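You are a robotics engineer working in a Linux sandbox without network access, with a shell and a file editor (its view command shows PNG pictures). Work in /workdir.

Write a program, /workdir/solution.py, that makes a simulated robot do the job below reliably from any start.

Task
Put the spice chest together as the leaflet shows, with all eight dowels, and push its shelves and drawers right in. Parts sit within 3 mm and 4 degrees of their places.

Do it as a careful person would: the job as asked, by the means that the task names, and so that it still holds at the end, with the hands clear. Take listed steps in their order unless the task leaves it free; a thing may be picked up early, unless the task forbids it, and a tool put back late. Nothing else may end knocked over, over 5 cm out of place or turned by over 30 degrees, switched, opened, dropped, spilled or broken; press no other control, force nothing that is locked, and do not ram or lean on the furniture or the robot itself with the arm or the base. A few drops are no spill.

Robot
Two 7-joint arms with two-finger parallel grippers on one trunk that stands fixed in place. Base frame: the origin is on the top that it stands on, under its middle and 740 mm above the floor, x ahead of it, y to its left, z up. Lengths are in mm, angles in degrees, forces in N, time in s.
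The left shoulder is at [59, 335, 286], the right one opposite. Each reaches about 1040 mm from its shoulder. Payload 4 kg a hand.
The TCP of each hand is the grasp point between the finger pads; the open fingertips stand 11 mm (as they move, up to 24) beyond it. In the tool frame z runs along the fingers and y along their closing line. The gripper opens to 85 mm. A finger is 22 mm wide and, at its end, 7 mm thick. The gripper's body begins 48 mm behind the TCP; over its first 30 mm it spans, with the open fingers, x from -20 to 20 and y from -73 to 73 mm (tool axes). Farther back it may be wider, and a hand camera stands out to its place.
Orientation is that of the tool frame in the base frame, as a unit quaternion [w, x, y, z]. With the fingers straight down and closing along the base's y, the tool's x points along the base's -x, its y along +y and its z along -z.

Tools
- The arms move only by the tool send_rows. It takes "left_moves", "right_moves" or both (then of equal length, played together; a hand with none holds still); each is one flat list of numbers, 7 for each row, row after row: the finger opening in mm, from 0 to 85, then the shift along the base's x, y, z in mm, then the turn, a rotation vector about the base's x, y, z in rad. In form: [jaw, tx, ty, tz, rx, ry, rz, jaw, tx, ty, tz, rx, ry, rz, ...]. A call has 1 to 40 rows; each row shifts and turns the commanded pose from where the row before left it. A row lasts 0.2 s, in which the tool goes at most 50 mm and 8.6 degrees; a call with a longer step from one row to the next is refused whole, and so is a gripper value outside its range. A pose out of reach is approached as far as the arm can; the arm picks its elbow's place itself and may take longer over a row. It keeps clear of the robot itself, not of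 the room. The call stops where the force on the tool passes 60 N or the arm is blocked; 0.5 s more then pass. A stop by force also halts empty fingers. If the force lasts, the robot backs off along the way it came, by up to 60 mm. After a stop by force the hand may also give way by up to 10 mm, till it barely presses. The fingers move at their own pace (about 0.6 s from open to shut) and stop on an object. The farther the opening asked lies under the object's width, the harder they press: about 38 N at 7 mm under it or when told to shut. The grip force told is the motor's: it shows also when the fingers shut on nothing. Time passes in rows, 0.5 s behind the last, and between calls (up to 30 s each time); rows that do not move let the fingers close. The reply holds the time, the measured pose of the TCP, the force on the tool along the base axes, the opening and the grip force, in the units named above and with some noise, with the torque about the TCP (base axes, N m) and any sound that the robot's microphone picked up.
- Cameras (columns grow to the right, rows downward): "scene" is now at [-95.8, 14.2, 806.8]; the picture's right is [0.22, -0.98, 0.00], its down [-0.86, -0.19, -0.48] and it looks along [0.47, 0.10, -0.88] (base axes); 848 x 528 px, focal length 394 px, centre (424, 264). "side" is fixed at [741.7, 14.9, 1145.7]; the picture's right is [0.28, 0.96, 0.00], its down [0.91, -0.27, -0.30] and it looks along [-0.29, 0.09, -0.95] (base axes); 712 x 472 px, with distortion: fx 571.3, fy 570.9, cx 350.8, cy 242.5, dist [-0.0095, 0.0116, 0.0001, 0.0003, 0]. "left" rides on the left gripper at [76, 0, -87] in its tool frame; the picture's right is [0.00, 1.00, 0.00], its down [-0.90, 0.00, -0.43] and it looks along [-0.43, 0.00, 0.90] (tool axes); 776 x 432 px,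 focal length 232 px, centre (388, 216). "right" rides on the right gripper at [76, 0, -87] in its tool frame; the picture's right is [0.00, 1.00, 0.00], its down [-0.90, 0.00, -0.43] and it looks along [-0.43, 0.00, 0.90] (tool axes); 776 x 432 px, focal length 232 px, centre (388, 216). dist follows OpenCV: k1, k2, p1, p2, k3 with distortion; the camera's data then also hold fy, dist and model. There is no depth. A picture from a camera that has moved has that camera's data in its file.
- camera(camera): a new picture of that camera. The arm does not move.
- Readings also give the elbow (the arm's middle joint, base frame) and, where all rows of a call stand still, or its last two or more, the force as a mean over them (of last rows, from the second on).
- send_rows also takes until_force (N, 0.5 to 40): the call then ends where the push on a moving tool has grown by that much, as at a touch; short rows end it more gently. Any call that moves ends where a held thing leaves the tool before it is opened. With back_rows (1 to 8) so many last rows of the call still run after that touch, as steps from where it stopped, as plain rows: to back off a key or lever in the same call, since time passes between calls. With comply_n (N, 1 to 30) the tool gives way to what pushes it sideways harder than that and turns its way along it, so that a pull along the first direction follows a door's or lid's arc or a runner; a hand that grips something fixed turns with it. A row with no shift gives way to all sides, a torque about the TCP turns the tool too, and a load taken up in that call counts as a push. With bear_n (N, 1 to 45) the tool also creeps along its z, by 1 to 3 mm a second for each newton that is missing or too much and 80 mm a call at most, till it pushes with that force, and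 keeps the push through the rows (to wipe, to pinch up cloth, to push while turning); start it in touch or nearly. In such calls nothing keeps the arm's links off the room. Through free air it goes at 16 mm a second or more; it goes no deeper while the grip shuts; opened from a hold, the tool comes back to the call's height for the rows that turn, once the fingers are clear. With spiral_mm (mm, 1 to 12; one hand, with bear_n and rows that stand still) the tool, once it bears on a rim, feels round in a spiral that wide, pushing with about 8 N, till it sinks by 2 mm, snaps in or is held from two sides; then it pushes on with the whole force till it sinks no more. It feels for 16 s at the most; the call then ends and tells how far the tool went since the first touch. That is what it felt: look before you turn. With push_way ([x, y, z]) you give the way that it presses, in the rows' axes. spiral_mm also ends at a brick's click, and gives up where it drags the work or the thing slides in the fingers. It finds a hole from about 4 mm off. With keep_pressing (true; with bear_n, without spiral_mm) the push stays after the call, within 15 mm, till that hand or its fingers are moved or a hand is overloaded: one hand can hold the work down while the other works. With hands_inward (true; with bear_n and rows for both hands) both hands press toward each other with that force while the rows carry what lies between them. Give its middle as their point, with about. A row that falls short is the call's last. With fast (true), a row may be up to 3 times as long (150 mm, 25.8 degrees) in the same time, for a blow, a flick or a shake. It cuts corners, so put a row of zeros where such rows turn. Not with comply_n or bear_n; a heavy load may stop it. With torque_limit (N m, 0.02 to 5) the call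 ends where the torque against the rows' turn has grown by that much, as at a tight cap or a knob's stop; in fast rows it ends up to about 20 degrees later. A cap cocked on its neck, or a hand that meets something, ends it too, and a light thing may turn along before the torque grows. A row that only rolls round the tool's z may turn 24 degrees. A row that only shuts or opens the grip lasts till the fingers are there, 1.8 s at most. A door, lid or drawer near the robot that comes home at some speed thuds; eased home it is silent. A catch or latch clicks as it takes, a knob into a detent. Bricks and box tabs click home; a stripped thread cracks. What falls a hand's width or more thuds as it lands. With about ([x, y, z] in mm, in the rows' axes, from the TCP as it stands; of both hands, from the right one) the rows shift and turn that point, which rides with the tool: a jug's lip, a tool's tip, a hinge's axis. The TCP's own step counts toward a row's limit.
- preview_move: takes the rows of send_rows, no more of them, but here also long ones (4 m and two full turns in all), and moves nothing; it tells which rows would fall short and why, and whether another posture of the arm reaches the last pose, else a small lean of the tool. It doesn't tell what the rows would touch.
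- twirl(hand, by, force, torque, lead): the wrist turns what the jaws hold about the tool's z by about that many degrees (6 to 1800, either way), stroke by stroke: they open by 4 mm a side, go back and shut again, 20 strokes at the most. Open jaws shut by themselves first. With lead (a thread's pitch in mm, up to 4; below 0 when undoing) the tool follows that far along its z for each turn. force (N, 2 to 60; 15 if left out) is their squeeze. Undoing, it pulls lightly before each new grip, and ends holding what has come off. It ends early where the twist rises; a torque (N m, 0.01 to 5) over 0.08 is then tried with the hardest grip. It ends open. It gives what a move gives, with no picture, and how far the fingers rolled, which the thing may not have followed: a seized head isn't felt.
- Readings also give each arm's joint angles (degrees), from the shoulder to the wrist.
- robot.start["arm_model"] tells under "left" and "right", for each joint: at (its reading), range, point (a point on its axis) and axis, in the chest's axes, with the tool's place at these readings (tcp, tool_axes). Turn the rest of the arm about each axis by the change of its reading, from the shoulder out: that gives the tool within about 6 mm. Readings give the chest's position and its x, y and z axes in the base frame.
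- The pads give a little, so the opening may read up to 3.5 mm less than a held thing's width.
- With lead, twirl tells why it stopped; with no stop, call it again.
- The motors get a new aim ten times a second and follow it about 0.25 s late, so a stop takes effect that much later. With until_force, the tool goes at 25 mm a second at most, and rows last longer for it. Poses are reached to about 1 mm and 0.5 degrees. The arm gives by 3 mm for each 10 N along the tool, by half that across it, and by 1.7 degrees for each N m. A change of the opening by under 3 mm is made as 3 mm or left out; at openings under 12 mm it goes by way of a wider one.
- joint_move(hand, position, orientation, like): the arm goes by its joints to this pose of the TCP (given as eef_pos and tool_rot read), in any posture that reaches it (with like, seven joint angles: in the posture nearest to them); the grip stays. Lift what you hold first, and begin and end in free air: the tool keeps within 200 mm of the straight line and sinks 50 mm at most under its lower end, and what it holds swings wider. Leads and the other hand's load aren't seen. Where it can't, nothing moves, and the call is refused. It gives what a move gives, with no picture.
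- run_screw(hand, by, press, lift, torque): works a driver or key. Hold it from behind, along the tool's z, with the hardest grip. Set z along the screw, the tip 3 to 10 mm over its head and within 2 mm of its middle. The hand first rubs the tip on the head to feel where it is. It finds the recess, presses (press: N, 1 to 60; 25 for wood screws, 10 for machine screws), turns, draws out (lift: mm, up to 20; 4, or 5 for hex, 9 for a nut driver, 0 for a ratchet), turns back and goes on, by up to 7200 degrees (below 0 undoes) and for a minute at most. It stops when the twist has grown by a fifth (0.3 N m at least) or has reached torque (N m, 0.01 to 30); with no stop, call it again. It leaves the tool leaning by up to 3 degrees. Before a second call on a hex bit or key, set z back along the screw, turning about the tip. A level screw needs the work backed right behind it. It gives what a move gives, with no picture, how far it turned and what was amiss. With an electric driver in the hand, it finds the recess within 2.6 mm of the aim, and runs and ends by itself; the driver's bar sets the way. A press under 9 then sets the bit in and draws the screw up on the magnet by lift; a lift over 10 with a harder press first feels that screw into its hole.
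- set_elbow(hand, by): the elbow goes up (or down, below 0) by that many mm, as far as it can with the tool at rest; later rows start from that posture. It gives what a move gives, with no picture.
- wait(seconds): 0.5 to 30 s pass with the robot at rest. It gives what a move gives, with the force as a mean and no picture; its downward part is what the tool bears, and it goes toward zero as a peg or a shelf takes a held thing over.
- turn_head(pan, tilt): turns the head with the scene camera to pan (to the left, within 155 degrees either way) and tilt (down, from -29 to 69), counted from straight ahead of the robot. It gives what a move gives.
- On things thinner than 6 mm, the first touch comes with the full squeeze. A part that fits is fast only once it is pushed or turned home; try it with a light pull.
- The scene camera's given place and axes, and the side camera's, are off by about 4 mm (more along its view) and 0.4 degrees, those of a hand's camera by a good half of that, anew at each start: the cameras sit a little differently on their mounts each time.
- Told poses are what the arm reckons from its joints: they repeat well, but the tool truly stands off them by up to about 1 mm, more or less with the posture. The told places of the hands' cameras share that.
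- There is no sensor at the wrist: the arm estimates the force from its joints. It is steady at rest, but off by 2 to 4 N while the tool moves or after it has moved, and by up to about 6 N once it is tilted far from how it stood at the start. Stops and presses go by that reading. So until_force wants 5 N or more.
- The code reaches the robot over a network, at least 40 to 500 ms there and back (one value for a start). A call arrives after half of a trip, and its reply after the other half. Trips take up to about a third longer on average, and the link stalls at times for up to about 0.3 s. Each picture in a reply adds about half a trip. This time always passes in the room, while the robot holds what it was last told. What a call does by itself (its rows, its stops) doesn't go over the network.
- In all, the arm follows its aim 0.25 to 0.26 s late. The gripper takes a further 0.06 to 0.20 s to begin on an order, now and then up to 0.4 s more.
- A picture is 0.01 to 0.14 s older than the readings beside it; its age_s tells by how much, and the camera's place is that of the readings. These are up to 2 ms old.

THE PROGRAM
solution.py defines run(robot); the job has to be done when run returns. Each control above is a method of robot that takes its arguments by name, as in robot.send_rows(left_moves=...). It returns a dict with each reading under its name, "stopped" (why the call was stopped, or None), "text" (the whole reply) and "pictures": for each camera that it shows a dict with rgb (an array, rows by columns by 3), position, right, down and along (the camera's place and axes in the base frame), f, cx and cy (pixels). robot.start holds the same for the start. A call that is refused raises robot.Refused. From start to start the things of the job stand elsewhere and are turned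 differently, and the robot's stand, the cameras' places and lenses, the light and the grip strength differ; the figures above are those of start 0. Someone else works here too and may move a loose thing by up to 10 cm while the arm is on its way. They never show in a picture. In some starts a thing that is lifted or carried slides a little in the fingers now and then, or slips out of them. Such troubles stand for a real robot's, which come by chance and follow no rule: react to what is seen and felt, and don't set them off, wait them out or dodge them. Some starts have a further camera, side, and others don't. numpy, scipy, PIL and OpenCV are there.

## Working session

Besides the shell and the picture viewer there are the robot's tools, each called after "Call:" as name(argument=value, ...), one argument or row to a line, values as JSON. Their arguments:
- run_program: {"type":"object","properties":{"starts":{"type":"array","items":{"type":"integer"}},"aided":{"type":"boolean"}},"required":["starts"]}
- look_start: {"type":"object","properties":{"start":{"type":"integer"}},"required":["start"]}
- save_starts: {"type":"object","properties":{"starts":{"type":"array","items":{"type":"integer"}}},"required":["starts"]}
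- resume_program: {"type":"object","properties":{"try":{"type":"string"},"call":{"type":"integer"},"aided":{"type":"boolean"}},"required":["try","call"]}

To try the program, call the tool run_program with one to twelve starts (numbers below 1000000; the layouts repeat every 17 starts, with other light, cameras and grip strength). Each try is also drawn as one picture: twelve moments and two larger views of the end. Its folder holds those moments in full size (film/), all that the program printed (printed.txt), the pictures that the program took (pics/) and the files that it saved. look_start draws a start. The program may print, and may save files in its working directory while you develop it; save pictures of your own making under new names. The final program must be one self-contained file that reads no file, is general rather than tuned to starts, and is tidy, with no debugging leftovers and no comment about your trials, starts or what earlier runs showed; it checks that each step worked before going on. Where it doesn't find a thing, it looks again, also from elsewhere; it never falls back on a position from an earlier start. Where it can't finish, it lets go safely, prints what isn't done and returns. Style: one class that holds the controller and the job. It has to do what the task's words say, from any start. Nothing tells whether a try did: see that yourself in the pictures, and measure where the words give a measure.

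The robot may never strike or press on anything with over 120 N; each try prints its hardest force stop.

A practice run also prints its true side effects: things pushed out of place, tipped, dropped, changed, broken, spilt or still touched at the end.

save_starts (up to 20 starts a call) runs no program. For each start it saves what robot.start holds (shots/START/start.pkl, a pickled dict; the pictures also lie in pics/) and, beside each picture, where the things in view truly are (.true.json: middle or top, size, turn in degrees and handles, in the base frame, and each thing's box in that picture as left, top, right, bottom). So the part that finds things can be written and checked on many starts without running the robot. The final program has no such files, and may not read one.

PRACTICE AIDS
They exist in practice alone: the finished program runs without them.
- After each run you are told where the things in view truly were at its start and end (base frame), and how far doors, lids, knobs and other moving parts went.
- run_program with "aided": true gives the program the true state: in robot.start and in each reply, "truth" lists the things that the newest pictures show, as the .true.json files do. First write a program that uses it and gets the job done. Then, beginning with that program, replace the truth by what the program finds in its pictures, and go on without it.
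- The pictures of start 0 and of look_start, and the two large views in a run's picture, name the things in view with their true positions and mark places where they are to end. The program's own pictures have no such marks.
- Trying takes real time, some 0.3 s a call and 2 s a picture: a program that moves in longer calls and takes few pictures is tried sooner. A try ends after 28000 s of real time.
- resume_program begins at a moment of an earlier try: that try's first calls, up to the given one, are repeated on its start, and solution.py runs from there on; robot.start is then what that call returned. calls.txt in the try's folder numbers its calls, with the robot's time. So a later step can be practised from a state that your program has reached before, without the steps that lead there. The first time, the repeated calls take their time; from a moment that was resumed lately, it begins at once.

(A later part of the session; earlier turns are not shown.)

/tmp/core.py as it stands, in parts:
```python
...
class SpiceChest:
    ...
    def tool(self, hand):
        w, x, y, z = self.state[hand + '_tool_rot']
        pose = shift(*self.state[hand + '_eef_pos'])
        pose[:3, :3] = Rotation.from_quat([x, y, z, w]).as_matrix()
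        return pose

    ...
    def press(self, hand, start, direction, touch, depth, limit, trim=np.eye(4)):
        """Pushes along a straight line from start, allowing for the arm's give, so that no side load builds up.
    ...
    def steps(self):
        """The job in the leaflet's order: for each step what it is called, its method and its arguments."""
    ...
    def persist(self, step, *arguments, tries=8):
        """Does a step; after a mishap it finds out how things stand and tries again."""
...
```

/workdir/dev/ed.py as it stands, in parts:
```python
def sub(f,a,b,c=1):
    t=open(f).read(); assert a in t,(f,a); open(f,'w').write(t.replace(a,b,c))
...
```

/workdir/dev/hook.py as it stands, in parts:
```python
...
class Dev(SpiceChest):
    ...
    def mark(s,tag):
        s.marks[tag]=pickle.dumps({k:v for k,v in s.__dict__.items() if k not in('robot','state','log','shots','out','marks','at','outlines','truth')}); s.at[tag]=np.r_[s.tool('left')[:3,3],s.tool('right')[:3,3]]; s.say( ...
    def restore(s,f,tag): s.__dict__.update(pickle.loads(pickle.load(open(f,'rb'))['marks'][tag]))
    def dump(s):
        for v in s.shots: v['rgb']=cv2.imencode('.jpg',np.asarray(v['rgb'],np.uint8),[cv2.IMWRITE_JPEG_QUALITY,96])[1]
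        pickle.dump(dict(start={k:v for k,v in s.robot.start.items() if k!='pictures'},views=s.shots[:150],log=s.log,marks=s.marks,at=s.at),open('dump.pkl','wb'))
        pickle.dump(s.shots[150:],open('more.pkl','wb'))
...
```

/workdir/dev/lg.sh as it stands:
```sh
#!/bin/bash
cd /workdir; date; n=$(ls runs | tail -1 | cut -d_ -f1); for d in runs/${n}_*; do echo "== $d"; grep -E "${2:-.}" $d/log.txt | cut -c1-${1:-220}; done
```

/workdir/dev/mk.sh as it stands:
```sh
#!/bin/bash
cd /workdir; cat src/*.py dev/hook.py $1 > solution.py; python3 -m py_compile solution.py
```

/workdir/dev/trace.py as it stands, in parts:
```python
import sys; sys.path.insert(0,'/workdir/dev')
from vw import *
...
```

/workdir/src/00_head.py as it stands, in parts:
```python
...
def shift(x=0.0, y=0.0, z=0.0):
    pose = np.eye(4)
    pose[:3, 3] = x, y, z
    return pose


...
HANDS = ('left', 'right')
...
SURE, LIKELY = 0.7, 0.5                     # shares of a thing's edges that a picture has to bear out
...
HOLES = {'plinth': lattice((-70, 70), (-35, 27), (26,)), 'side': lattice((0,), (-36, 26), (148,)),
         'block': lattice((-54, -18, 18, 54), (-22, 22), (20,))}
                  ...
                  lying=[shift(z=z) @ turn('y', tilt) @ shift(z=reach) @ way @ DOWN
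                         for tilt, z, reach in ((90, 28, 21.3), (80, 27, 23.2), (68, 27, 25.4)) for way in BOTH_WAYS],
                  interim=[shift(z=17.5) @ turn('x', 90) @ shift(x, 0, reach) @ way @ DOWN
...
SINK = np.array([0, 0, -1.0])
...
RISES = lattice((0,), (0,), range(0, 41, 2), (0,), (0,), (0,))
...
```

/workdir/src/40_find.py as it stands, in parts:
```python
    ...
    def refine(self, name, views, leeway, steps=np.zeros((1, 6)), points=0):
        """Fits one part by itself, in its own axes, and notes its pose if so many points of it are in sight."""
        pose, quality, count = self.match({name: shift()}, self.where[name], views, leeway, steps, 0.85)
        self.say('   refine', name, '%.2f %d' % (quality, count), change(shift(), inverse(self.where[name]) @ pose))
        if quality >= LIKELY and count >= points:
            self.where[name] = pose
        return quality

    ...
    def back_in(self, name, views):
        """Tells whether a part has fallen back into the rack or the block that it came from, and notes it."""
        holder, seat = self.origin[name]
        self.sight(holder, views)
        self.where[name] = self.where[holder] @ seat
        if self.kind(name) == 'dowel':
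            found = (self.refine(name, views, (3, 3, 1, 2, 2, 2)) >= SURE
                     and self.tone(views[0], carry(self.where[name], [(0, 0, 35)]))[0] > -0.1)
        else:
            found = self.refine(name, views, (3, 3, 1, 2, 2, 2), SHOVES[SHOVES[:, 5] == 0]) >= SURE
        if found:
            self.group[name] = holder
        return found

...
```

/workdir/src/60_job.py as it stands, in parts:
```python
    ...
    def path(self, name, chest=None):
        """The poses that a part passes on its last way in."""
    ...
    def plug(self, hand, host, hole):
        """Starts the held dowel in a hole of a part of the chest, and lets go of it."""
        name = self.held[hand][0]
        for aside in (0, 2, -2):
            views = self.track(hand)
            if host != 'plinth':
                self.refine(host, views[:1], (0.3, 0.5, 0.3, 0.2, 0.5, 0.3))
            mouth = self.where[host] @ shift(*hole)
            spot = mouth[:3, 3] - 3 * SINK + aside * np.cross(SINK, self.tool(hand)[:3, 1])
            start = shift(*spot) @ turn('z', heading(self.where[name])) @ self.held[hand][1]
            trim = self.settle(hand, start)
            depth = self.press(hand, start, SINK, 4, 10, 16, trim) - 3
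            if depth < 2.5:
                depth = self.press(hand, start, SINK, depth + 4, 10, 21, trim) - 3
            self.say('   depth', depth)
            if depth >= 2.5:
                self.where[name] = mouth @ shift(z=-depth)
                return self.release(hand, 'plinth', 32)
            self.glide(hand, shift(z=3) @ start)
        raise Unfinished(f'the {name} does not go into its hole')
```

View /tmp/m.png

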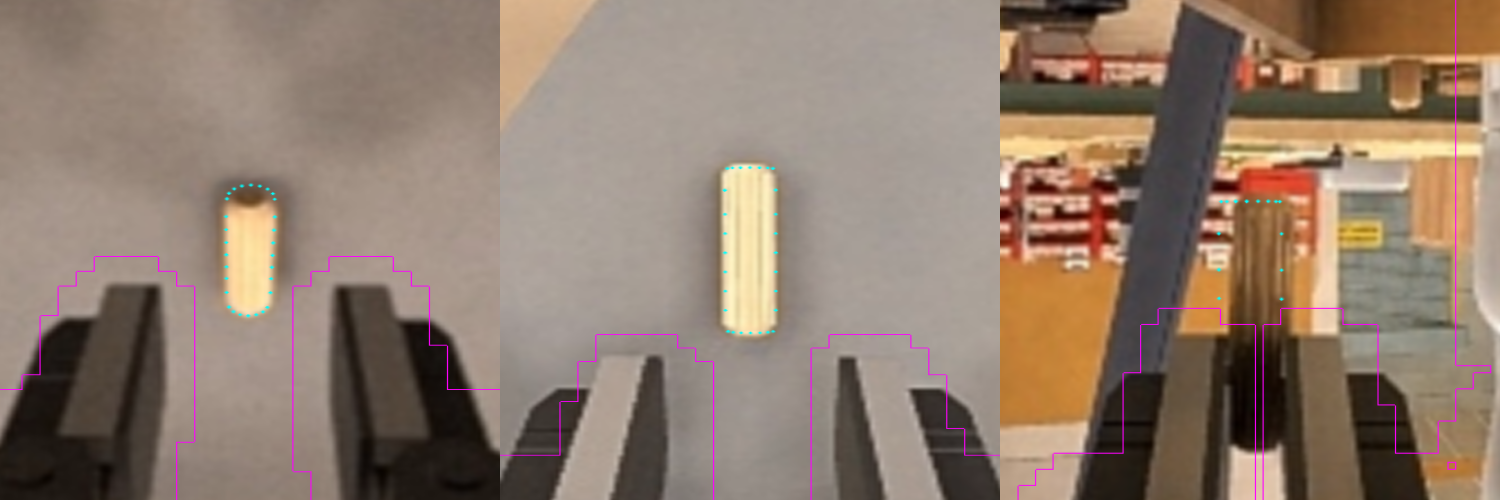

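```bash
cd /workdir && python3 - <<'E'
import sys; sys.path.insert(0,'/workdir/dev')
from ed import *
sub('src/00_head.py',"((90, 28, 21.3), (80, 27, 23.2), (68, 27, 25.4))","((90, 28, 21.3), (80, 24, 23.0), (68, 22, 25.0))")
f='src/60_job.py'
sub(f,"""            depth = self.press(hand, start, SINK, 4, 10, 16, trim) - 3
            if depth < 2.5:
                depth = self.press(hand, start, SINK, depth + 4, 10, 21, trim) - 3
""","""            try:
                depth = self.press(hand, start, SINK, 4, 10, 16, trim) - 3
                if depth < 2.5:
                    depth = self.press(hand, start, SINK, depth + 4, 10, 21, trim) - 3
            except Unfinished:
                self.origin[name] = host, shift(*hole) @ shift(z=-10)       # it is looked for in this hole first
                raise
""")
f='src/40_find.py'
sub(f,"self.refine(name, views, (3, 3, 1, 2, 2, 2)) >= SURE","self.refine(name, views, (3, 3, 1, 2, 2, 2), RISES[:5]) >= SURE")
sub(f,"            self.group[name] = holder\n","            self.group[name] = self.group[holder]\n")
sub(f,'has fallen back into the rack or the block that it came from, and notes it.','has stayed in the rack or the hole that it was last in, and notes it.')
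E
cat > /tmp/b1.py <<'E'
def body(s):
    s.restore('/workdir/runs/037_start80/dump.pkl','mishap 660'); s.aim={h:s.tool(h) for h in HANDS}
    s.origin['dowel 3']='side right', shift(*HOLES['side'][1])@shift(z=-10)
    for name,*step in s.steps()[s.done:s.done+2]: s.persist(*step); s.mark(name)
E
dev/mk.sh /tmp/b1.py; sed -n '/def match/,/^    def [a-z]*(/p' src/20_see.py src/25_search.py | head -50; sed -n 658,662p runs/037_start80/calls.txt
```

```text
    def match(self, members, pose, views, leeway, steps, enough=SURE):
        """Like fit; where that bears out too little, it also starts from the poses that the steps lead to."""
        best = first = self.fit(members, pose, views, leeway)
        if 0 < first[2] and first[1] < enough:
            for guess in self.guesses(members, pose, views, steps):
                other = self.fit(members, guess, views, leeway, (4, 3, 2))
                if other[1] > max(best[1], first[1] + 0.08) and other[2] > 0.6 * first[2]:
                    best = other
        return best

    def fit(self, members, pose, views, leeway=(9, 9, 0, 0, 0, 5), spans=(6, 3, 2), mount=None):
658 1198.9 s send_rows
659 1199.8 s send_rows
660 1200.7 s send_rows
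661 1201.0 s camera
662 1201.5 s camera
```

Call:
resume_program(
  try="037_start80",
  call=660,
  aided=true,
)

```text
start 80: the program ran to its end; ended at 1367 s after 122 calls; force stops 0; side effects: none; picture: runs/038_start80/film.png
truly, at the start (base frame, mm): chest plinth middle [409.0, 112.0, 13.0], turned 38.0 degrees; chest side middle [265.0, -58.0, 82.0], turned 33.0 degrees; chest side middle [325.0, -18.0, 82.0], turned -147.0 degrees; chest back middle [79.0, -107.0, 82.0], turned 38.0 degrees; chest shelf middle [153.0, -202.0, 62.0], turned 38.0 degrees; chest shelf middle [117.0, -156.0, 62.0], turned 38.0 degrees; fluted dowel middle [372.0, -192.0, 26.0], turned 37.0 degrees; fluted dowel middle [400.0, -170.0, 26.0], turned 37.0 degrees; fluted dowel middle [429.0, -149.0, 26.0], turned 37.0 degrees; fluted dowel middle [457.0, -127.0, 26.0], turned 37.0 degrees; fluted dowel middle [345.0, -157.0, 26.0], turned 37.0 degrees; fluted dowel middle [374.0, -136.0, 26.0], turned 37.0 degrees; fluted dowel middle [402.0, -114.0, 26.0], turned 37.0 degrees; fluted dowel middle [431.0, -92.0, 26.0], turned 37.0 degrees; chest top middle [755.0, 425.0, 27.0], turned -116.0 degrees; spice drawer middle [826.0, 254.0, 21.0], turned -136.0 degrees
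truly, at the end (base frame, mm): chest plinth middle [180.0, 202.0, 13.0], turned 76.0 degrees; chest side middle [161.0, 134.0, 100.0], turned 76.0 degrees; chest side middle [196.0, 270.0, 100.0], turned -104.0 degrees; chest back middle [129.0, 215.0, 100.0], turned -104.0 degrees; chest shelf middle [184.0, 200.0, 74.0], turned -104.0 degrees; chest shelf middle [184.0, 200.0, 126.0], turned -104.0 degrees; fluted dowel middle [196.0, 125.0, 169.0], turned 46.0 degrees; fluted dowel middle [170.0, 276.0, 169.0], turned -161.0 degrees; fluted dowel middle [136.0, 140.0, 169.0], turned 106.0 degrees; chest top middle [179.0, 202.0, 201.0], turned 76.0 degrees; spice drawer middle [826.0, 254.0, 21.0], turned -136.0 degrees; spice drawer middle [548.0, 270.0, 21.0], turned 39.0 degrees; spice drawer middle [584.0, 49.0, 21.0], turned -136.0 degrees; side rack middle [295.0, -38.0, 15.0], turned 33.0 degrees
```

```bash
cd /workdir && grep -v seek $(ls -d runs/*start80 | tail -1)/log.txt | cut -c1-200 | head -60; cat > /tmp/b1.py <<'E'
def body(s):
    s.restore('/workdir/runs/037_start80/dump.pkl','mishap 594'); s.aim={h:s.tool(h) for h in HANDS}
    for name,*step in s.steps()[s.done:s.done+1]: s.persist(*step); s.mark(name)
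E
dev/mk.sh /tmp/b1.py
```

```text
663@1203 STOP send_rows stopped in row 2 (left hand): the held thing left the tool; the commanded pose is now the measured one []
663@1203 MISHAP the left hand was stopped: stopped in row 2 (left hand): the held thing left the tool; the commanded pose is now the measured one
663@1203 MARK mishap 663
674@1222    sight side right right 0.88 787 [-0.57  0.42 -1.37 -0.04]
674@1222    refine dowel 3 0.66 41 [-0.83 -1.4   0.09  0.26 -0.12  0.01]
695@1256    sight side right left 0.79 2897 [0.71 1.56 0.02 0.49]
695@1256    refine dowel 3 0.77 46 [-2.31 -0.67  0.23  0.22 -0.56  0.01]
699@1265    sight plinth left 0.88 366 [-0.79 -1.11 -1.5  -0.5 ]
699@1265    register scene 0.91 516 [-0.8   0.8   0.42 -0.01 -0.01  0.03]
706@1274       0.2/18 0.9/28 1.2/36 1.7/43 1.6/3 side [ 0.7 -1. ] [ 0. -0.]
706@1274    stands out 15.522974173929413
714@1282       5.2/4 5.5/14 5.4/22 5.5/33 5.7/40 6.1/48 5.6/1 side [-0.1  0.3] [-2.  2.]
714@1282    stands out 14.422974173929418
726@1294       4.7/6 5.0/15 5.1/23 5.2/34 5.3/43 5.8/51 15.6/33 19.3/34 19.4/45 19.5/55 18.6/4 side [-0.7  0.2] [-4.  3.]
726@1294    stands out -0.07702582607058162
727@1294 MARK dowel 2 of the side right
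728@1294    review top 0.44 208 merit 1.46
728@1294 fetch top 13.5
728@1294 aside top [700. 375.] -149.99999999999997
728@1294 take top left cost 4.8 12
730@1303    sight top left 0.88 96 [-4.42  1.74  0.36 -0.37]
730@1303    refine top 1.00 95 [ 0.06 -0.04  0.08  0.47  0.06 -0.05]
732@1306    sight top left 0.90 109 [-0.25  0.47 -0.36 -0.05]
732@1306    refine top 0.97 107 [ 0.15  0.19  0.17  0.17  0.23 -0.1 ]
738@1314    HELD off top [-0.6  0.7  0.8] yaw 0 tilt 1
738@1314    grip q 0.91 68 [-0.34  0.09  0.29 -0.32 -0.11 -0.06]
742@1320 take top left cost 7.7 12
744@1322    sight top left 0.78 126 [ 1.28 -0.97 -0.25 -0.16]
744@1322    refine top 0.96 126 [ 0.12  0.06  1.07  0.8   0.06 -0.12]
746@1326    sight top left 0.91 111 [0.25 0.42 0.12 0.11]
746@1326    refine top 0.94 111 [-0.04 -0.02  0.02  0.06  0.17 -0.04]
752@1338 MARK top brought
753@1338    HELD off top [-0.6  0.9  7.6] yaw 1 tilt 1
754@1338    sight plinth left 0.89 141 [ 0.8  -0.23 -0.91  0.16]
754@1338    register scene 0.87 541 [ 0.33 -1.09 -0.44  0.    0.    0.  ]
754@1338    grip q 0.83 214 [-0.43  0.26  6.53 -0.12  0.02  0.15]
758@1342    sight plinth left 0.00 0 [0. 0. 0. 0.]
758@1342    sight plinth scene 0.84 296 [ 0.   -0.2  -0.24 -0.04]
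758@1342    sight plinth left 0.00 0 [0. 0. 0. 0.]
758@1342    grip q 0.79 202 [ 0.34 -0.22  0.77 -0.55 -0.57  0.16]
768@1353       6.4/-1 10.4/0 13.4/0 16.6/1 17.0/8 17.0/16 17.0/21 16.8/2 side [-0.5 -0.5] [-2.  1.]
770@1353    sight plinth left 0.00 0 [0. 0. 0. 0.]
770@1353    sight plinth scene 0.87 272 [-0.1  -0.17 -0.1   0.01]
770@1353    sight plinth left 0.00 0 [0. 0. 0. 0.]
770@1353    grip q 0.83 197 [ 0.01 -0.04 -0.53 -0.38 -0.13 -0.14]
770@1353    seat [ 0.16  0.7   0.58  0.35 -0.28  0.06]
772@1356    offset [ 0.16  0.7   0.58  0.35 -0.28  0.06]
781@1366       5.7/3 5.8/13 5.8/20 5.9/31 5.9/37 5.9/45 5.7/2 side [-0.1 -0.3] [-3.  2.]
781@1366    stands out -0.2737274873250044
782@1367    truth [('plinth', [180, 202, 13], 76, 0, [0.0, 26.0]), ('st top', [179, 202, 201], 76, 0, [174.0, 229.0])]
782@1367 MARK the top
```

Call:
resume_program(
  try="037_start80",
  call=594,
  aided=true,
)

```text
start 80: the program ran to its end; ended at 1184 s after 65 calls; force stops 0; side effects: none; picture: runs/039_start80/film.png
truly, at the start (base frame, mm): chest plinth middle [409.0, 112.0, 13.0], turned 38.0 degrees; chest side middle [265.0, -58.0, 82.0], turned 33.0 degrees; chest side middle [325.0, -18.0, 82.0], turned -147.0 degrees; chest back middle [79.0, -107.0, 82.0], turned 38.0 degrees; chest shelf middle [153.0, -202.0, 62.0], turned 38.0 degrees; chest shelf middle [117.0, -156.0, 62.0], turned 38.0 degrees; fluted dowel middle [372.0, -192.0, 26.0], turned 37.0 degrees; fluted dowel middle [400.0, -170.0, 26.0], turned 37.0 degrees; fluted dowel middle [429.0, -149.0, 26.0], turned 37.0 degrees; fluted dowel middle [457.0, -127.0, 26.0], turned 37.0 degrees; fluted dowel middle [345.0, -157.0, 26.0], turned 37.0 degrees; fluted dowel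 middle [374.0, -136.0, 26.0], turned 37.0 degrees; fluted dowel middle [402.0, -114.0, 26.0], turned 37.0 degrees; fluted dowel middle [431.0, -92.0, 26.0], turned 37.0 degrees; chest top middle [755.0, 425.0, 27.0], turned -116.0 degrees; spice drawer middle [826.0, 254.0, 21.0], turned -136.0 degrees
truly, at the end (base frame, mm): chest plinth middle [180.0, 202.0, 13.0], turned 76.0 degrees; chest side middle [161.0, 134.0, 100.0], turned 76.0 degrees; chest side middle [196.0, 270.0, 100.0], turned -104.0 degrees; chest back middle [128.0, 215.0, 100.0], turned -104.0 degrees; chest shelf middle [184.0, 200.0, 74.0], turned -104.0 degrees; chest shelf middle [184.0, 200.0, 126.0], turned -104.0 degrees; fluted dowel middle [196.0, 125.0, 169.0], turned 46.0 degrees; fluted dowel middle [171.0, 276.0, 170.0], turned -64.0 degrees; fluted dowel middle [136.0, 141.0, 169.0], turned 106.0 degrees; fluted dowel middle [230.0, 261.0, 169.0], turned 31.0 degrees; chest top middle [755.0, 425.0, 27.0], turned -116.0 degrees; spice drawer middle [826.0, 254.0, 21.0], turned -136.0 degrees; spice drawer middle [548.0, 270.0, 21.0], turned 39.0 degrees; spice drawer middle [584.0, 49.0, 21.0], turned -136.0 degrees; side rack middle [295.0, -38.0, 15.0], turned 33.0 degrees; spice chest leaflet middle [479.0, 487.0, 133.0], turned 45.0 degrees
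```

```bash
cd /workdir && grep -v seek $(ls -d runs/*start80 | tail -1)/log.txt | cut -c1-200 | head -60
```

```text
603@1064    sight block right 0.84 430 [ 0.34 -1.19 -0.59  0.19]
603@1064    refine dowel 3 0.45 40 [ 0.72 -0.51 -0.    0.23 -0.02 -0.01]
603@1064 fetch dowel 3 43.7
603@1064 aside dowel 3 [ 241.25 -290.16] 59.99999999999999
603@1064 take dowel 3 left cost 28.9 35
607@1103    refine dowel 3 0.90 30 [ 0.02  0.17 -0.42  0.53  0.02 -0.  ]
609@1106    refine dowel 3 0.77 20 [ 0.02  0.02  1.22 -0.16  0.02 -0.  ]
620@1123 take dowel 3 left cost 18.4 8
622@1133    refine dowel 3 0.90 30 [-0.01  0.4   0.24 -0.04 -0.   -0.  ]
624@1136    refine dowel 3 0.86 28 [-0.01  0.12 -0.31  0.05 -0.01 -0.  ]
633@1155    HELD off dowel 3 [-0.5 -0.7 -1.5] yaw 41 tilt 179
634@1155    sight plinth left 0.77 209 [ 0.56 -1.37 -0.32 -0.4 ]
634@1155    register scene 0.92 539 [ 0.8   0.    0.82 -0.01  0.08  0.1 ]
634@1155    refine side right 0.92 83 [ 0.02 -0.32  0.05 -0.15 -0.02 -0.07]
639@1160       6.8/4 7.1/14 8.7/17 8.3/3 side [ 0.1 -0.3] [-0.  0.]
639@1160    depth 5.679793818760118
646@1170    sight plinth left 0.85 203 [-0.37  0.38 -0.92  0.18]
646@1170    register scene 0.90 513 [-0.34  0.37  0.19 -0.02 -0.    0.02]
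658@1182       4.1/9 4.4/16 5.3/21 6.9/26 7.1/36 13.3/30 15.5/34 20.1/31 21.4/39 20.9/1 side [-1.   0.4] [-7. -0.]
658@1182    stands out -0.121797432544696
659@1184 MARK dowel 2 of the side right
```

```bash
cd /workdir && python3 - <<'E'
import sys; sys.path.insert(0,'/workdir/dev')
from ed import *
sub('src/60_job.py',"shift(*hole) @ shift(z=-10)       #","shift(*hole) @ shift(z=-4)       #")
sub('src/40_find.py',"(3, 3, 1, 2, 2, 2), RISES[:5])","(3, 3, 1.5, 2, 2, 2))")
E
python3 dev/final.py /tmp/final.py; dev/mk.sh dev/body.py
```

```text
1988 lines
```

Call:
run_program(
  starts=[84,92,85,87,88,89,90,91,93,97],
  aided=true,
)

```text
start 84: the program ran to its end; ended at 1206 s after 879 calls; force stops 0; side effects: none; picture: runs/040_start84/film.png
truly, at the start (base frame, mm): chest plinth middle [445.0, 107.0, 13.0], turned 140.0 degrees; chest side middle [246.0, 17.0, 82.0], turned 25.0 degrees; chest side middle [311.0, 48.0, 82.0], turned -155.0 degrees; chest back middle [174.0, -183.0, 82.0], turned 39.0 degrees; chest shelf middle [250.0, -276.0, 62.0], turned 39.0 degrees; chest shelf middle [213.0, -231.0, 62.0], turned 39.0 degrees; fluted dowel middle [373.0, -172.0, 26.0], turned 47.0 degrees; fluted dowel middle [397.0, -145.0, 26.0], turned 47.0 degrees; fluted dowel middle [422.0, -119.0, 26.0], turned 47.0 degrees; fluted dowel middle [446.0, -93.0, 26.0], turned 47.0 degrees; fluted dowel middle [341.0, -142.0, 26.0], turned 47.0 degrees; fluted dowel middle [365.0, -116.0, 26.0], turned 47.0 degrees; fluted dowel middle [389.0, -89.0, 26.0], turned 47.0 degrees; fluted dowel middle [414.0, -63.0, 26.0], turned 47.0 degrees; chest top middle [668.0, 407.0, 27.0], turned 47.0 degrees; spice drawer middle [808.0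, 329.0, 21.0], turned 127.0 degrees
truly, at the end (base frame, mm): chest plinth middle [554.0, 45.0, 13.0], turned -17.0 degrees; chest side middle [487.0, 67.0, 100.0], turned -18.0 degrees; chest side middle [621.0, 25.0, 100.0], turned 163.0 degrees; chest back middle [570.0, 95.0, 100.0], turned 163.0 degrees; chest shelf middle [553.0, 40.0, 74.0], turned -17.0 degrees; chest shelf middle [553.0, 40.0, 126.0], turned -17.0 degrees; fluted dowel middle [477.0, 32.0, 28.0], turned -107.0 degrees; fluted dowel middle [495.0, 91.0, 27.0], turned -93.0 degrees; fluted dowel middle [611.0, -10.0, 28.0], turned -106.0 degrees; fluted dowel middle [629.0, 50.0, 27.0], turned -96.0 degrees; fluted dowel middle [477.0, 32.0, 169.0], turned 88.0 degrees; fluted dowel middle [496.0, 91.0, 169.0], turned 87.0 degrees; fluted dowel middle [611.0, -10.0, 169.0], turned 42.0 degrees; fluted dowel middle [629.0, 50.0, 169.0], turned 31.0 degrees; chest top middle [554.0, 45.0, 201.0], turned -17.0 degrees; spice drawer middle [550.0, 31.0, 47.0], turned -16.0 degrees
ALL DONE

start 92: the program ran to its end; ended at 1468 s after 842 calls; force stops 0; side effects: none; picture: runs/040_start92/film.png
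truly, at the start (base frame, mm): chest plinth middle [496.0, -261.0, 13.0], turned -19.0 degrees; chest side middle [297.0, -328.0, 82.0], turned 114.0 degrees; chest side middle [268.0, -262.0, 82.0], turned -66.0 degrees; chest back middle [248.0, -579.0, 82.0], turned 97.0 degrees; chest shelf middle [367.0, -565.0, 62.0], turned 97.0 degrees; chest shelf middle [309.0, -572.0, 62.0], turned 97.0 degrees; fluted dowel middle [510.0, -528.0, 26.0], turned 71.0 degrees; fluted dowel middle [521.0, -494.0, 26.0], turned 71.0 degrees; fluted dowel middle [533.0, -460.0, 26.0], turned 71.0 degrees; fluted dowel middle [545.0, -426.0, 26.0], turned 71.0 degrees; fluted dowel middle [468.0, -514.0, 26.0], turned 71.0 degrees; fluted dowel middle [480.0, -480.0, 26.0], turned 71.0 degrees; fluted dowel middle [492.0, -446.0, 26.0], turned 71.0 degrees; fluted dowel middle [503.0, -412.0, 26.0], turned 71.0 degrees; chest top middle [413.0, 208.0, 27.0], turned 86.0 degrees; spice drawer middle [595.0, 219.0, 21.0], turned 70.0 degrees
truly, at the end (base frame, mm): chest plinth middle [407.0, 38.0, 13.0], turned 4.0 degrees; chest side middle [336.0, 35.0, 100.0], turned 4.0 degrees; chest side middle [477.0, 45.0, 100.0], turned -176.0 degrees; chest back middle [403.0, 91.0, 100.0], turned -176.0 degrees; chest shelf middle [407.0, 34.0, 74.0], turned -176.0 degrees; chest shelf middle [407.0, 34.0, 126.0], turned 4.0 degrees; fluted dowel middle [339.0, -2.0, 28.0], turned 94.0 degrees; fluted dowel middle [335.0, 60.0, 28.0], turned 94.0 degrees; fluted dowel middle [479.0, 8.0, 28.0], turned 105.0 degrees; fluted dowel middle [475.0, 70.0, 28.0], turned 105.0 degrees; fluted dowel middle [339.0, -1.0, 169.0], turned 154.0 degrees; fluted dowel middle [335.0, 61.0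, 169.0], turned 79.0 degrees; fluted dowel middle [479.0, 9.0, 169.0], turned 169.0 degrees; fluted dowel middle [475.0, 71.0, 170.0], turned 82.0 degrees; chest top middle [407.0, 39.0, 201.0], turned 4.0 degrees; spice drawer middle [408.0, 25.0, 47.0], turned 5.0 degrees
ALL DONE

start 85: the program ran to its end; ended at 1054 s after 775 calls; force stops 0; side effects: none; picture: runs/040_start85/film.png
truly, at the start (base frame, mm): chest plinth middle [436.0, 34.0, 13.0], turned 133.0 degrees; chest side middle [113.0, 129.0, 82.0], turned 21.0 degrees; chest side middle [180.0, 154.0, 82.0], turned -159.0 degrees; chest back middle [65.0, -83.0, 82.0], turned 41.0 degrees; chest shelf middle [143.0, -174.0, 62.0], turned 41.0 degrees; chest shelf middle [105.0, -130.0, 62.0], turned 41.0 degrees; fluted dowel middle [268.0, -116.0, 26.0], turned 55.0 degrees; fluted dowel middle [289.0, -87.0, 26.0], turned 55.0 degrees; fluted dowel middle [309.0, -58.0, 26.0], turned 55.0 degrees; fluted dowel middle [330.0, -28.0, 26.0], turned 55.0 degrees; fluted dowel middle [232.0, -91.0, 26.0], turned 55.0 degrees; fluted dowel middle [253.0, -61.0, 26.0], turned 55.0 degrees; fluted dowel middle [274.0, -32.0, 26.0], turned 55.0 degrees; fluted dowel middle [294.0, -3.0, 26.0], turned 55.0 degrees; chest top middle [625.0, 491.0, 27.0], turned -135.0 degrees; spice drawer middle [707.0, 328.0, 21.0], turned 95.0 degrees
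truly, at the end (base frame, mm): chest plinth middle [404.0, 108.0, 13.0], turned 24.0 degrees; chest side middle [339.0, 81.0, 100.0], turned 24.0 degrees; chest side middle [467.0, 138.0, 100.0], turned -156.0 degrees; chest back middle [382.0, 156.0, 100.0], turned 24.0 degrees; chest shelf middle [405.0, 104.0, 74.0], turned -156.0 degrees; chest shelf middle [405.0, 104.0, 126.0], turned -156.0 degrees; fluted dowel middle [354.0, 48.0, 28.0], turned -33.0 degrees; fluted dowel middle [329.0, 104.0, 28.0], turned -22.0 degrees; fluted dowel middle [482.0, 105.0, 28.0], turned -7.0 degrees; fluted dowel middle [457.0, 161.0, 28.0], turned -51.0 degrees; fluted dowel middle [354.0, 48.0, 169.0], turned 99.0 degrees; fluted dowel middle [329.0, 104.0, 170.0], turned 100.0 degrees; fluted dowel middle [482.0, 105.0, 169.0], turned 69.0 degrees; fluted dowel middle [457.0, 162.0, 169.0], turned 69.0 degrees; chest top middle [403.0, 109.0, 201.0], turned 24.0 degrees; spice drawer middle [409.0, 96.0, 47.0], turned 25.0 degrees
ALL DONE

start 87: the program ran to its end; ended at 1189 s after 766 calls; force stops 0; side effects: none; picture: runs/040_start87/film.png
truly, at the start (base frame, mm): chest plinth middle [426.0, 67.0, 13.0], turned -129.0 degrees; chest side middle [148.0, 29.0, 82.0], turned 46.0 degrees; chest side middle [199.0, 81.0, 82.0], turned -134.0 degrees; chest back middle [99.0, -102.0, 82.0], turned 26.0 degrees; chest shelf middle [151.0, -210.0, 62.0], turned 26.0 degrees; chest shelf middle [126.0, -158.0, 62.0], turned 26.0 degrees; fluted dowel middle [428.0, -159.0, 26.0], turned 47.0 degrees; fluted dowel middle [453.0, -133.0, 26.0], turned 47.0 degrees; fluted dowel middle [477.0, -106.0, 26.0], turned 47.0 degrees;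 fluted dowel middle [502.0, -80.0, 26.0], turned 47.0 degrees; fluted dowel middle [396.0, -129.0, 26.0], turned 47.0 degrees; fluted dowel middle [420.0, -103.0, 26.0], turned 47.0 degrees; fluted dowel middle [445.0, -76.0, 26.0], turned 47.0 degrees; fluted dowel middle [469.0, -50.0, 26.0], turned 47.0 degrees; chest top middle [699.0, 469.0, 27.0], turned -121.0 degrees; spice drawer middle [781.0, 291.0, 21.0], turned 123.0 degrees
truly, at the end (base frame, mm): chest plinth middle [326.0, 178.0, 13.0], turned 67.0 degrees; chest side middle [297.0, 114.0, 100.0], turned 67.0 degrees; chest side middle [352.0, 243.0, 100.0], turned -113.0 degrees; chest back middle [277.0, 199.0, 100.0], turned 67.0 degrees; chest shelf middle [330.0, 177.0, 74.0], turned -113.0 degrees; chest shelf middle [330.0, 177.0, 126.0], turned -113.0 degrees; chest top middle [325.0, 179.0, 201.0], turned 67.0 degrees; spice drawer middle [847.0, 311.0, 21.0], turned 122.0 degrees; spice drawer middle [338.0, 173.0, 99.0], turned 66.0 degrees; spice drawer middle [338.0, 173.0, 151.0], turned 66.0 degrees; spice chest leaflet middle [360.0, 519.0, 133.0], turned 63.0 degrees
GAVE UP the third drawer the drawer red is not where it was

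start 88: the program ran to its end; ended at 1118 s after 839 calls; force stops 0; side effects: none; picture: runs/040_start88/film.png
truly, at the start (base frame, mm): chest plinth middle [421.0, 104.0, 13.0], turned -38.0 degrees; chest side middle [241.0, -47.0, 82.0], turned 44.0 degrees; chest side middle [293.0, 3.0, 82.0], turned -136.0 degrees; chest back middle [60.0, -145.0, 82.0], turned 73.0 degrees; chest shelf middle [174.0, -179.0, 62.0], turned 73.0 degrees; chest shelf middle [119.0, -163.0, 62.0], turned 73.0 degrees; fluted dowel middle [306.0, -240.0, 26.0], turned 40.0 degrees; fluted dowel middle [333.0, -217.0, 26.0], turned 40.0 degrees; fluted dowel middle [361.0, -194.0, 26.0], turned 40.0 degrees; fluted dowel middle [388.0, -171.0, 26.0], turned 40.0 degrees; fluted dowel middle [277.0, -207.0, 26.0], turned 40.0 degrees; fluted dowel middle [305.0, -184.0, 26.0], turned 40.0 degrees; fluted dowel middle [333.0, -160.0, 26.0], turned 40.0 degrees; fluted dowel middle [360.0, -137.0, 26.0], turned 40.0 degrees; chest top middle [660.0, 399.0, 27.0], turned 33.0 degrees; spice drawer middle [896.0, 361.0, 21.0], turned 98.0 degrees
truly, at the end (base frame, mm): chest plinth middle [481.0, 15.0, 13.0], turned -9.0 degrees; chest side middle [412.0, 28.0, 100.0], turned -10.0 degrees; chest side middle [550.0, 4.0, 100.0], turned 170.0 degrees; chest back middle [489.0, 67.0, 100.0], turned 170.0 degrees; chest shelf middle [480.0, 10.0, 74.0], turned -10.0 degrees; chest shelf middle [480.0, 11.0, 126.0], turned -10.0 degrees; fluted dowel middle [416.0, 53.0, 28.0], turned 67.0 degrees; fluted dowel middle [406.0, -8.0, 28.0], turned 95.0 degrees; fluted dowel middle [544.0, -31.0, 28.0], turned 114.0 degrees; fluted dowel middle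 [554.0, 30.0, 28.0], turned 114.0 degrees; fluted dowel middle [544.0, -31.0, 169.0], turned 95.0 degrees; fluted dowel middle [406.0, -8.0, 169.0], turned 50.0 degrees; fluted dowel middle [416.0, 53.0, 169.0], turned 49.0 degrees; fluted dowel middle [554.0, 30.0, 169.0], turned 52.0 degrees; chest top middle [481.0, 15.0, 201.0], turned -10.0 degrees; spice drawer middle [478.0, 2.0, 47.0], turned -9.0 degrees
ALL DONE

start 89: the program ran to its end; ended at 1208 s after 827 calls; force stops 0; side effects: none; picture: runs/040_start89/film.png
truly, at the start (base frame, mm): chest plinth middle [454.0, 77.0, 13.0], turned 117.0 degrees; chest side middle [231.0, -35.0, 82.0], turned 41.0 degrees; chest side middle [286.0, 12.0, 82.0], turned -139.0 degrees; chest back middle [140.0, -142.0, 82.0], turned 43.0 degrees; chest shelf middle [222.0, -230.0, 62.0], turned 43.0 degrees; chest shelf middle [182.0, -187.0, 62.0], turned 43.0 degrees; fluted dowel middle [357.0, -185.0, 26.0], turned 54.0 degrees; fluted dowel middle [378.0, -156.0, 26.0], turned 54.0 degrees; fluted dowel middle [399.0, -127.0, 26.0], turned 54.0 degrees; fluted dowel middle [420.0, -98.0, 26.0], turned 54.0 degrees; fluted dowel middle [322.0, -160.0, 26.0], turned 54.0 degrees; fluted dowel middle [343.0, -130.0, 26.0], turned 54.0 degrees; fluted dowel middle [364.0, -101.0, 26.0], turned 54.0 degrees; fluted dowel middle [385.0, -72.0, 26.0], turned 54.0 degrees; chest top middle [666.0, 382.0, 27.0], turned 49.0 degrees; spice drawer middle [816.0, 272.0, 21.0], turned 34.0 degrees
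truly, at the end (base frame, mm): chest plinth middle [455.0, 66.0, 13.0], turned 14.0 degrees; chest side middle [386.0, 50.0, 100.0], turned 14.0 degrees; chest side middle [522.0, 84.0, 100.0], turned -166.0 degrees; chest back middle [442.0, 117.0, 100.0], turned 14.0 degrees; chest shelf middle [456.0, 61.0, 74.0], turned -166.0 degrees; chest shelf middle [455.0, 61.0, 126.0], turned -166.0 degrees; fluted dowel middle [395.0, 15.0, 27.0], turned -1.0 degrees; fluted dowel middle [380.0, 75.0, 28.0], turned -46.0 degrees; fluted dowel middle [531.0, 49.0, 28.0], turned 3.0 degrees; fluted dowel middle [516.0, 109.0, 28.0], turned 1.0 degrees; fluted dowel middle [395.0, 15.0, 170.0], turned 58.0 degrees; fluted dowel middle [380.0, 75.0, 169.0], turned 89.0 degrees; fluted dowel middle [531.0, 49.0, 169.0], turned 104.0 degrees; fluted dowel middle [516.0, 109.0, 169.0], turned 59.0 degrees; chest top middle [455.0, 66.0, 201.0], turned 14.0 degrees; spice drawer middle [458.0, 53.0, 47.0], turned 14.0 degrees
ALL DONE

start 90: the program ran to its end; ended at 1228 s after 786 calls; force stops 0; side effects: none; picture: runs/040_start90/film.png
truly, at the start (base frame, mm): chest plinth middle [422.0, 114.0, 13.0], turned 44.0 degrees; chest side middle [290.0, -55.0, 82.0], turned 53.0 degrees; chest side middle [333.0, 3.0, 82.0], turned -127.0 degrees; chest back middle [73.0, -108.0, 82.0], turned 34.0 degrees; chest shelf middle [140.0, -208.0, 62.0], turned 34.0 degrees; chest shelf middle [108.0, -159.0, 62.0], turned 34.0 degrees; fluted dowel middle [408.0, -235.0, 26.0], turned 52.0 degrees; fluted dowel middle [431.0, -206.0, 26.0], turned 52.0 degrees; fluted dowel middle [453.0, -178.0, 26.0], turned 52.0 degrees; fluted dowel middle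 [476.0, -150.0, 26.0], turned 52.0 degrees; fluted dowel middle [374.0, -207.0, 26.0], turned 52.0 degrees; fluted dowel middle [396.0, -179.0, 26.0], turned 52.0 degrees; fluted dowel middle [419.0, -151.0, 26.0], turned 52.0 degrees; fluted dowel middle [441.0, -123.0, 26.0], turned 52.0 degrees; chest top middle [656.0, 372.0, 27.0], turned 46.0 degrees; spice drawer middle [808.0, 267.0, 21.0], turned -14.0 degrees
truly, at the end (base frame, mm): chest plinth middle [342.0, 164.0, 13.0], turned 59.0 degrees; chest side middle [304.0, 104.0, 100.0], turned 58.0 degrees; chest side middle [377.0, 224.0, 100.0], turned -121.0 degrees; chest back middle [296.0, 191.0, 100.0], turned 59.0 degrees; chest shelf middle [346.0, 162.0, 74.0], turned -121.0 degrees; chest shelf middle [346.0, 162.0, 126.0], turned -121.0 degrees; chest top middle [341.0, 164.0, 201.0], turned 59.0 degrees; spice drawer middle [353.0, 157.0, 47.0], turned 58.0 degrees; spice drawer middle [353.0, 156.0, 99.0], turned 58.0 degrees; spice drawer middle [353.0, 156.0, 151.0], turned 58.0 degrees; spice chest leaflet middle [422.0, 466.0, 133.0], turned 33.0 degrees; dowel block middle [424.0, -178.0, 10.0], turned 52.0 degrees
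ALL DONE

start 91: the program ran to its end; ended at 1268 s after 719 calls; force stops 0; side effects: none; picture: runs/040_start91/film.png
truly, at the start (base frame, mm): chest plinth middle [492.0, -24.0, 13.0], turned -52.0 degrees; chest side middle [267.0, 13.0, 82.0], turned 69.0 degrees; chest side middle [293.0, 80.0, 82.0], turned -111.0 degrees; chest back middle [106.0, -79.0, 82.0], turned 58.0 degrees; chest shelf middle [208.0, -142.0, 62.0], turned 58.0 degrees; chest shelf middle [159.0, -111.0, 62.0], turned 58.0 degrees; fluted dowel middle [380.0, -225.0, 26.0], turned 76.0 degrees; fluted dowel middle [388.0, -190.0, 26.0], turned 76.0 degrees; fluted dowel middle [397.0, -155.0, 26.0], turned 76.0 degrees; fluted dowel middle [405.0, -120.0, 26.0], turned 76.0 degrees; fluted dowel middle [337.0, -215.0, 26.0], turned 76.0 degrees; fluted dowel middle [345.0, -180.0, 26.0], turned 76.0 degrees; fluted dowel middle [354.0, -145.0, 26.0], turned 76.0 degrees; fluted dowel middle [363.0, -110.0, 26.0], turned 76.0 degrees; chest top middle [666.0, 389.0, 27.0], turned 37.0 degrees; spice drawer middle [831.0, 297.0, 21.0], turned 86.0 degrees
truly, at the end (base frame, mm): chest plinth middle [474.0, 20.0, 13.0], turned -11.0 degrees; chest side middle [406.0, 35.0, 100.0], turned -11.0 degrees; chest side middle [543.0, 8.0, 100.0], turned 169.0 degrees; chest back middle [484.0, 72.0, 100.0], turned 169.0 degrees; chest shelf middle [473.0, 16.0, 74.0], turned -11.0 degrees; chest shelf middle [473.0, 16.0, 126.0], turned -11.0 degrees; fluted dowel middle [410.0, 60.0, 28.0], turned 169.0 degrees; fluted dowel middle [548.0, 34.0, 28.0], turned 138.0 degrees; fluted dowel middle [411.0, 60.0, 170.0], turned 85.0 degrees; fluted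 dowel middle [536.0, -27.0, 27.0], turned 123.0 degrees; fluted dowel middle [399.0, -1.0, 169.0], turned 109.0 degrees; fluted dowel middle [414.0, -123.0, 38.0], turned 101.0 degrees; fluted dowel middle [537.0, -27.0, 169.0], turned 79.0 degrees; chest top middle [666.0, 389.0, 27.0], turned 37.0 degrees; spice drawer middle [831.0, 297.0, 21.0], turned 86.0 degrees; spice drawer middle [475.0, 214.0, 21.0], turned 48.0 degrees
GAVE UP dowel 2 of the side right no dowel is left that a hand can get at

start 93: the program ran to its end; ended at 1210 s after 784 calls; force stops 0; side effects: none; picture: runs/040_start93/film.png
truly, at the start (base frame, mm): chest plinth middle [536.0, 2.0, 13.0], turned -106.0 degrees; chest side middle [247.0, -12.0, 82.0], turned 79.0 degrees; chest side middle [261.0, 59.0, 82.0], turned -101.0 degrees; chest back middle [96.0, -153.0, 82.0], turned 50.0 degrees; chest shelf middle [188.0, -230.0, 62.0], turned 50.0 degrees; chest shelf middle [143.0, -192.0, 62.0], turned 50.0 degrees; fluted dowel middle [329.0, -202.0, 26.0], turned 26.0 degrees; fluted dowel middle [362.0, -186.0, 26.0], turned 26.0 degrees; fluted dowel middle [394.0, -170.0, 26.0], turned 26.0 degrees; fluted dowel middle [427.0, -155.0, 26.0], turned 26.0 degrees; fluted dowel middle [310.0, -162.0, 26.0], turned 26.0 degrees; fluted dowel middle [343.0, -146.0, 26.0], turned 26.0 degrees; fluted dowel middle [375.0, -131.0, 26.0], turned 26.0 degrees; fluted dowel middle [408.0, -115.0, 26.0], turned 26.0 degrees; chest top middle [712.0, 430.0, 27.0], turned 54.0 degrees; spice drawer middle [856.0, 298.0, 21.0], turned -126.0 degrees
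truly, at the end (base frame, mm): chest plinth middle [447.0, 83.0, 13.0], turned 21.0 degrees; chest side middle [381.0, 59.0, 100.0], turned 21.0 degrees; chest side middle [511.0, 110.0, 100.0], turned -159.0 degrees; chest back middle [427.0, 133.0, 100.0], turned 21.0 degrees; chest shelf middle [448.0, 80.0, 74.0], turned -159.0 degrees; chest shelf middle [448.0, 80.0, 126.0], turned -159.0 degrees; fluted dowel middle [502.0, 134.0, 28.0], turned -170.0 degrees; fluted dowel middle [525.0, 76.0, 28.0], turned -170.0 degrees; fluted dowel middle [372.0, 83.0, 28.0], turned -159.0 degrees; fluted dowel middle [394.0, 25.0, 28.0], turned -159.0 degrees; fluted dowel middle [502.0, 135.0, 169.0], turned 97.0 degrees; fluted dowel middle [525.0, 77.0, 169.0], turned 100.0 degrees; fluted dowel middle [371.0, 83.0, 170.0], turned 21.0 degrees; fluted dowel middle [394.0, 25.0, 169.0], turned 22.0 degrees; chest top middle [447.0, 84.0, 201.0], turned 22.0 degrees; spice drawer middle [452.0, 71.0, 47.0], turned 22.0 degrees
ALL DONE

start 97: the program ran to its end; ended at 1161 s after 765 calls; force stops 0; side effects: none; picture: runs/040_start97/film.png
truly, at the start (base frame, mm): chest plinth middle [409.0, 112.0, 13.0], turned 38.0 degrees; chest side middle [265.0, -58.0, 82.0], turned 33.0 degrees; chest side middle [325.0, -18.0, 82.0], turned -147.0 degrees; chest back middle [79.0, -107.0, 82.0], turned 38.0 degrees; chest shelf middle [153.0, -202.0, 62.0], turned 38.0 degrees; chest shelf middle [117.0, -156.0, 62.0], turned 38.0 degrees; fluted dowel middle [372.0, -192.0, 26.0], turned 37.0 degrees; fluted dowel middle [400.0, -170.0, 26.0], turned 37.0 degrees; fluted dowel middle [429.0, -149.0, 26.0], turned 37.0 degrees; fluted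 dowel middle [457.0, -127.0, 26.0], turned 37.0 degrees; fluted dowel middle [345.0, -157.0, 26.0], turned 37.0 degrees; fluted dowel middle [374.0, -136.0, 26.0], turned 37.0 degrees; fluted dowel middle [402.0, -114.0, 26.0], turned 37.0 degrees; fluted dowel middle [431.0, -92.0, 26.0], turned 37.0 degrees; chest top middle [755.0, 425.0, 27.0], turned -116.0 degrees; spice drawer middle [826.0, 254.0, 21.0], turned -136.0 degrees
truly, at the end (base frame, mm): chest plinth middle [309.0, 173.0, 13.0], turned 68.0 degrees; chest side middle [281.0, 109.0, 100.0], turned 68.0 degrees; chest side middle [334.0, 239.0, 100.0], turned -112.0 degrees; chest back middle [259.0, 193.0, 100.0], turned 68.0 degrees; chest shelf middle [313.0, 172.0, 74.0], turned -112.0 degrees; chest shelf middle [313.0, 172.0, 126.0], turned -112.0 degrees; chest top middle [308.0, 174.0, 201.0], turned 68.0 degrees; spice drawer middle [321.0, 168.0, 47.0], turned 67.0 degrees; spice drawer middle [321.0, 168.0, 99.0], turned 67.0 degrees; spice drawer middle [321.0, 168.0, 151.0], turned 67.0 degrees; spice chest leaflet middle [479.0, 487.0, 133.0], turned 45.0 degrees
ALL DONE
```

```bash
cd /workdir; dev/lg.sh 190 'MISHAP|STOP|LOST|GAVE|MOVED|Error'
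```

```text
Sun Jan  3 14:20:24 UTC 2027
== runs/040_start84
== runs/040_start85
581@769 MISHAP the top is not where it was
== runs/040_start87
695@1041 MISHAP the drawer red is not where it was
705@1058 MISHAP the drawer red is not where it was
715@1076 MISHAP the drawer red is not where it was
725@1097 MISHAP the drawer red is not where it was
735@1119 MISHAP the drawer red is not where it was
745@1140 MISHAP the drawer red is not where it was
755@1161 MISHAP the drawer red is not where it was
765@1183 MISHAP the drawer red is not where it was
765@1183 GAVE UP the third drawer the drawer red is not where it was
== runs/040_start88
24@70    MOVED drawer red [16.76  1.78  0.    0.    0.    0.96]
595@782 MISHAP the top is not where it was
749@992 LOST joint_move stopped (left hand): the held thing left the tool; the commanded pose is now the measured one [('left', array([794., 331., 157.])), ('right', array([ 369., -418.,  38
749@992 MISHAP the drawer red has slipped out of the fingers
== runs/040_start89
22@39 MISHAP the block was not found
== runs/040_start90
== runs/040_start91
504@699 LOST joint_move stopped (left hand): the held thing left the tool; the commanded pose is now the measured one [('left', array([ 432., -112.,  160.])), ('right', array([ 369., -418., 
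504@699 MISHAP the dowel 5 has slipped out of the fingers
577@815 MISHAP no dowel is left that a hand can get at
586@858 MISHAP no dowel is left that a hand can get at
613@929 MISHAP no dowel is left that a hand can get at
623@975 MISHAP no dowel is left that a hand can get at
650@1046 MISHAP no dowel is left that a hand can get at
679@1117 MISHAP no dowel is left that a hand can get at
708@1188 MISHAP no dowel is left that a hand can get at
718@1234 MISHAP no dowel is left that a hand can get at
718@1234 GAVE UP dowel 2 of the side right no dowel is left that a hand can get at
== runs/040_start92
== runs/040_start93
== runs/040_start97
670@1000 MISHAP the drawer red has been moved
```

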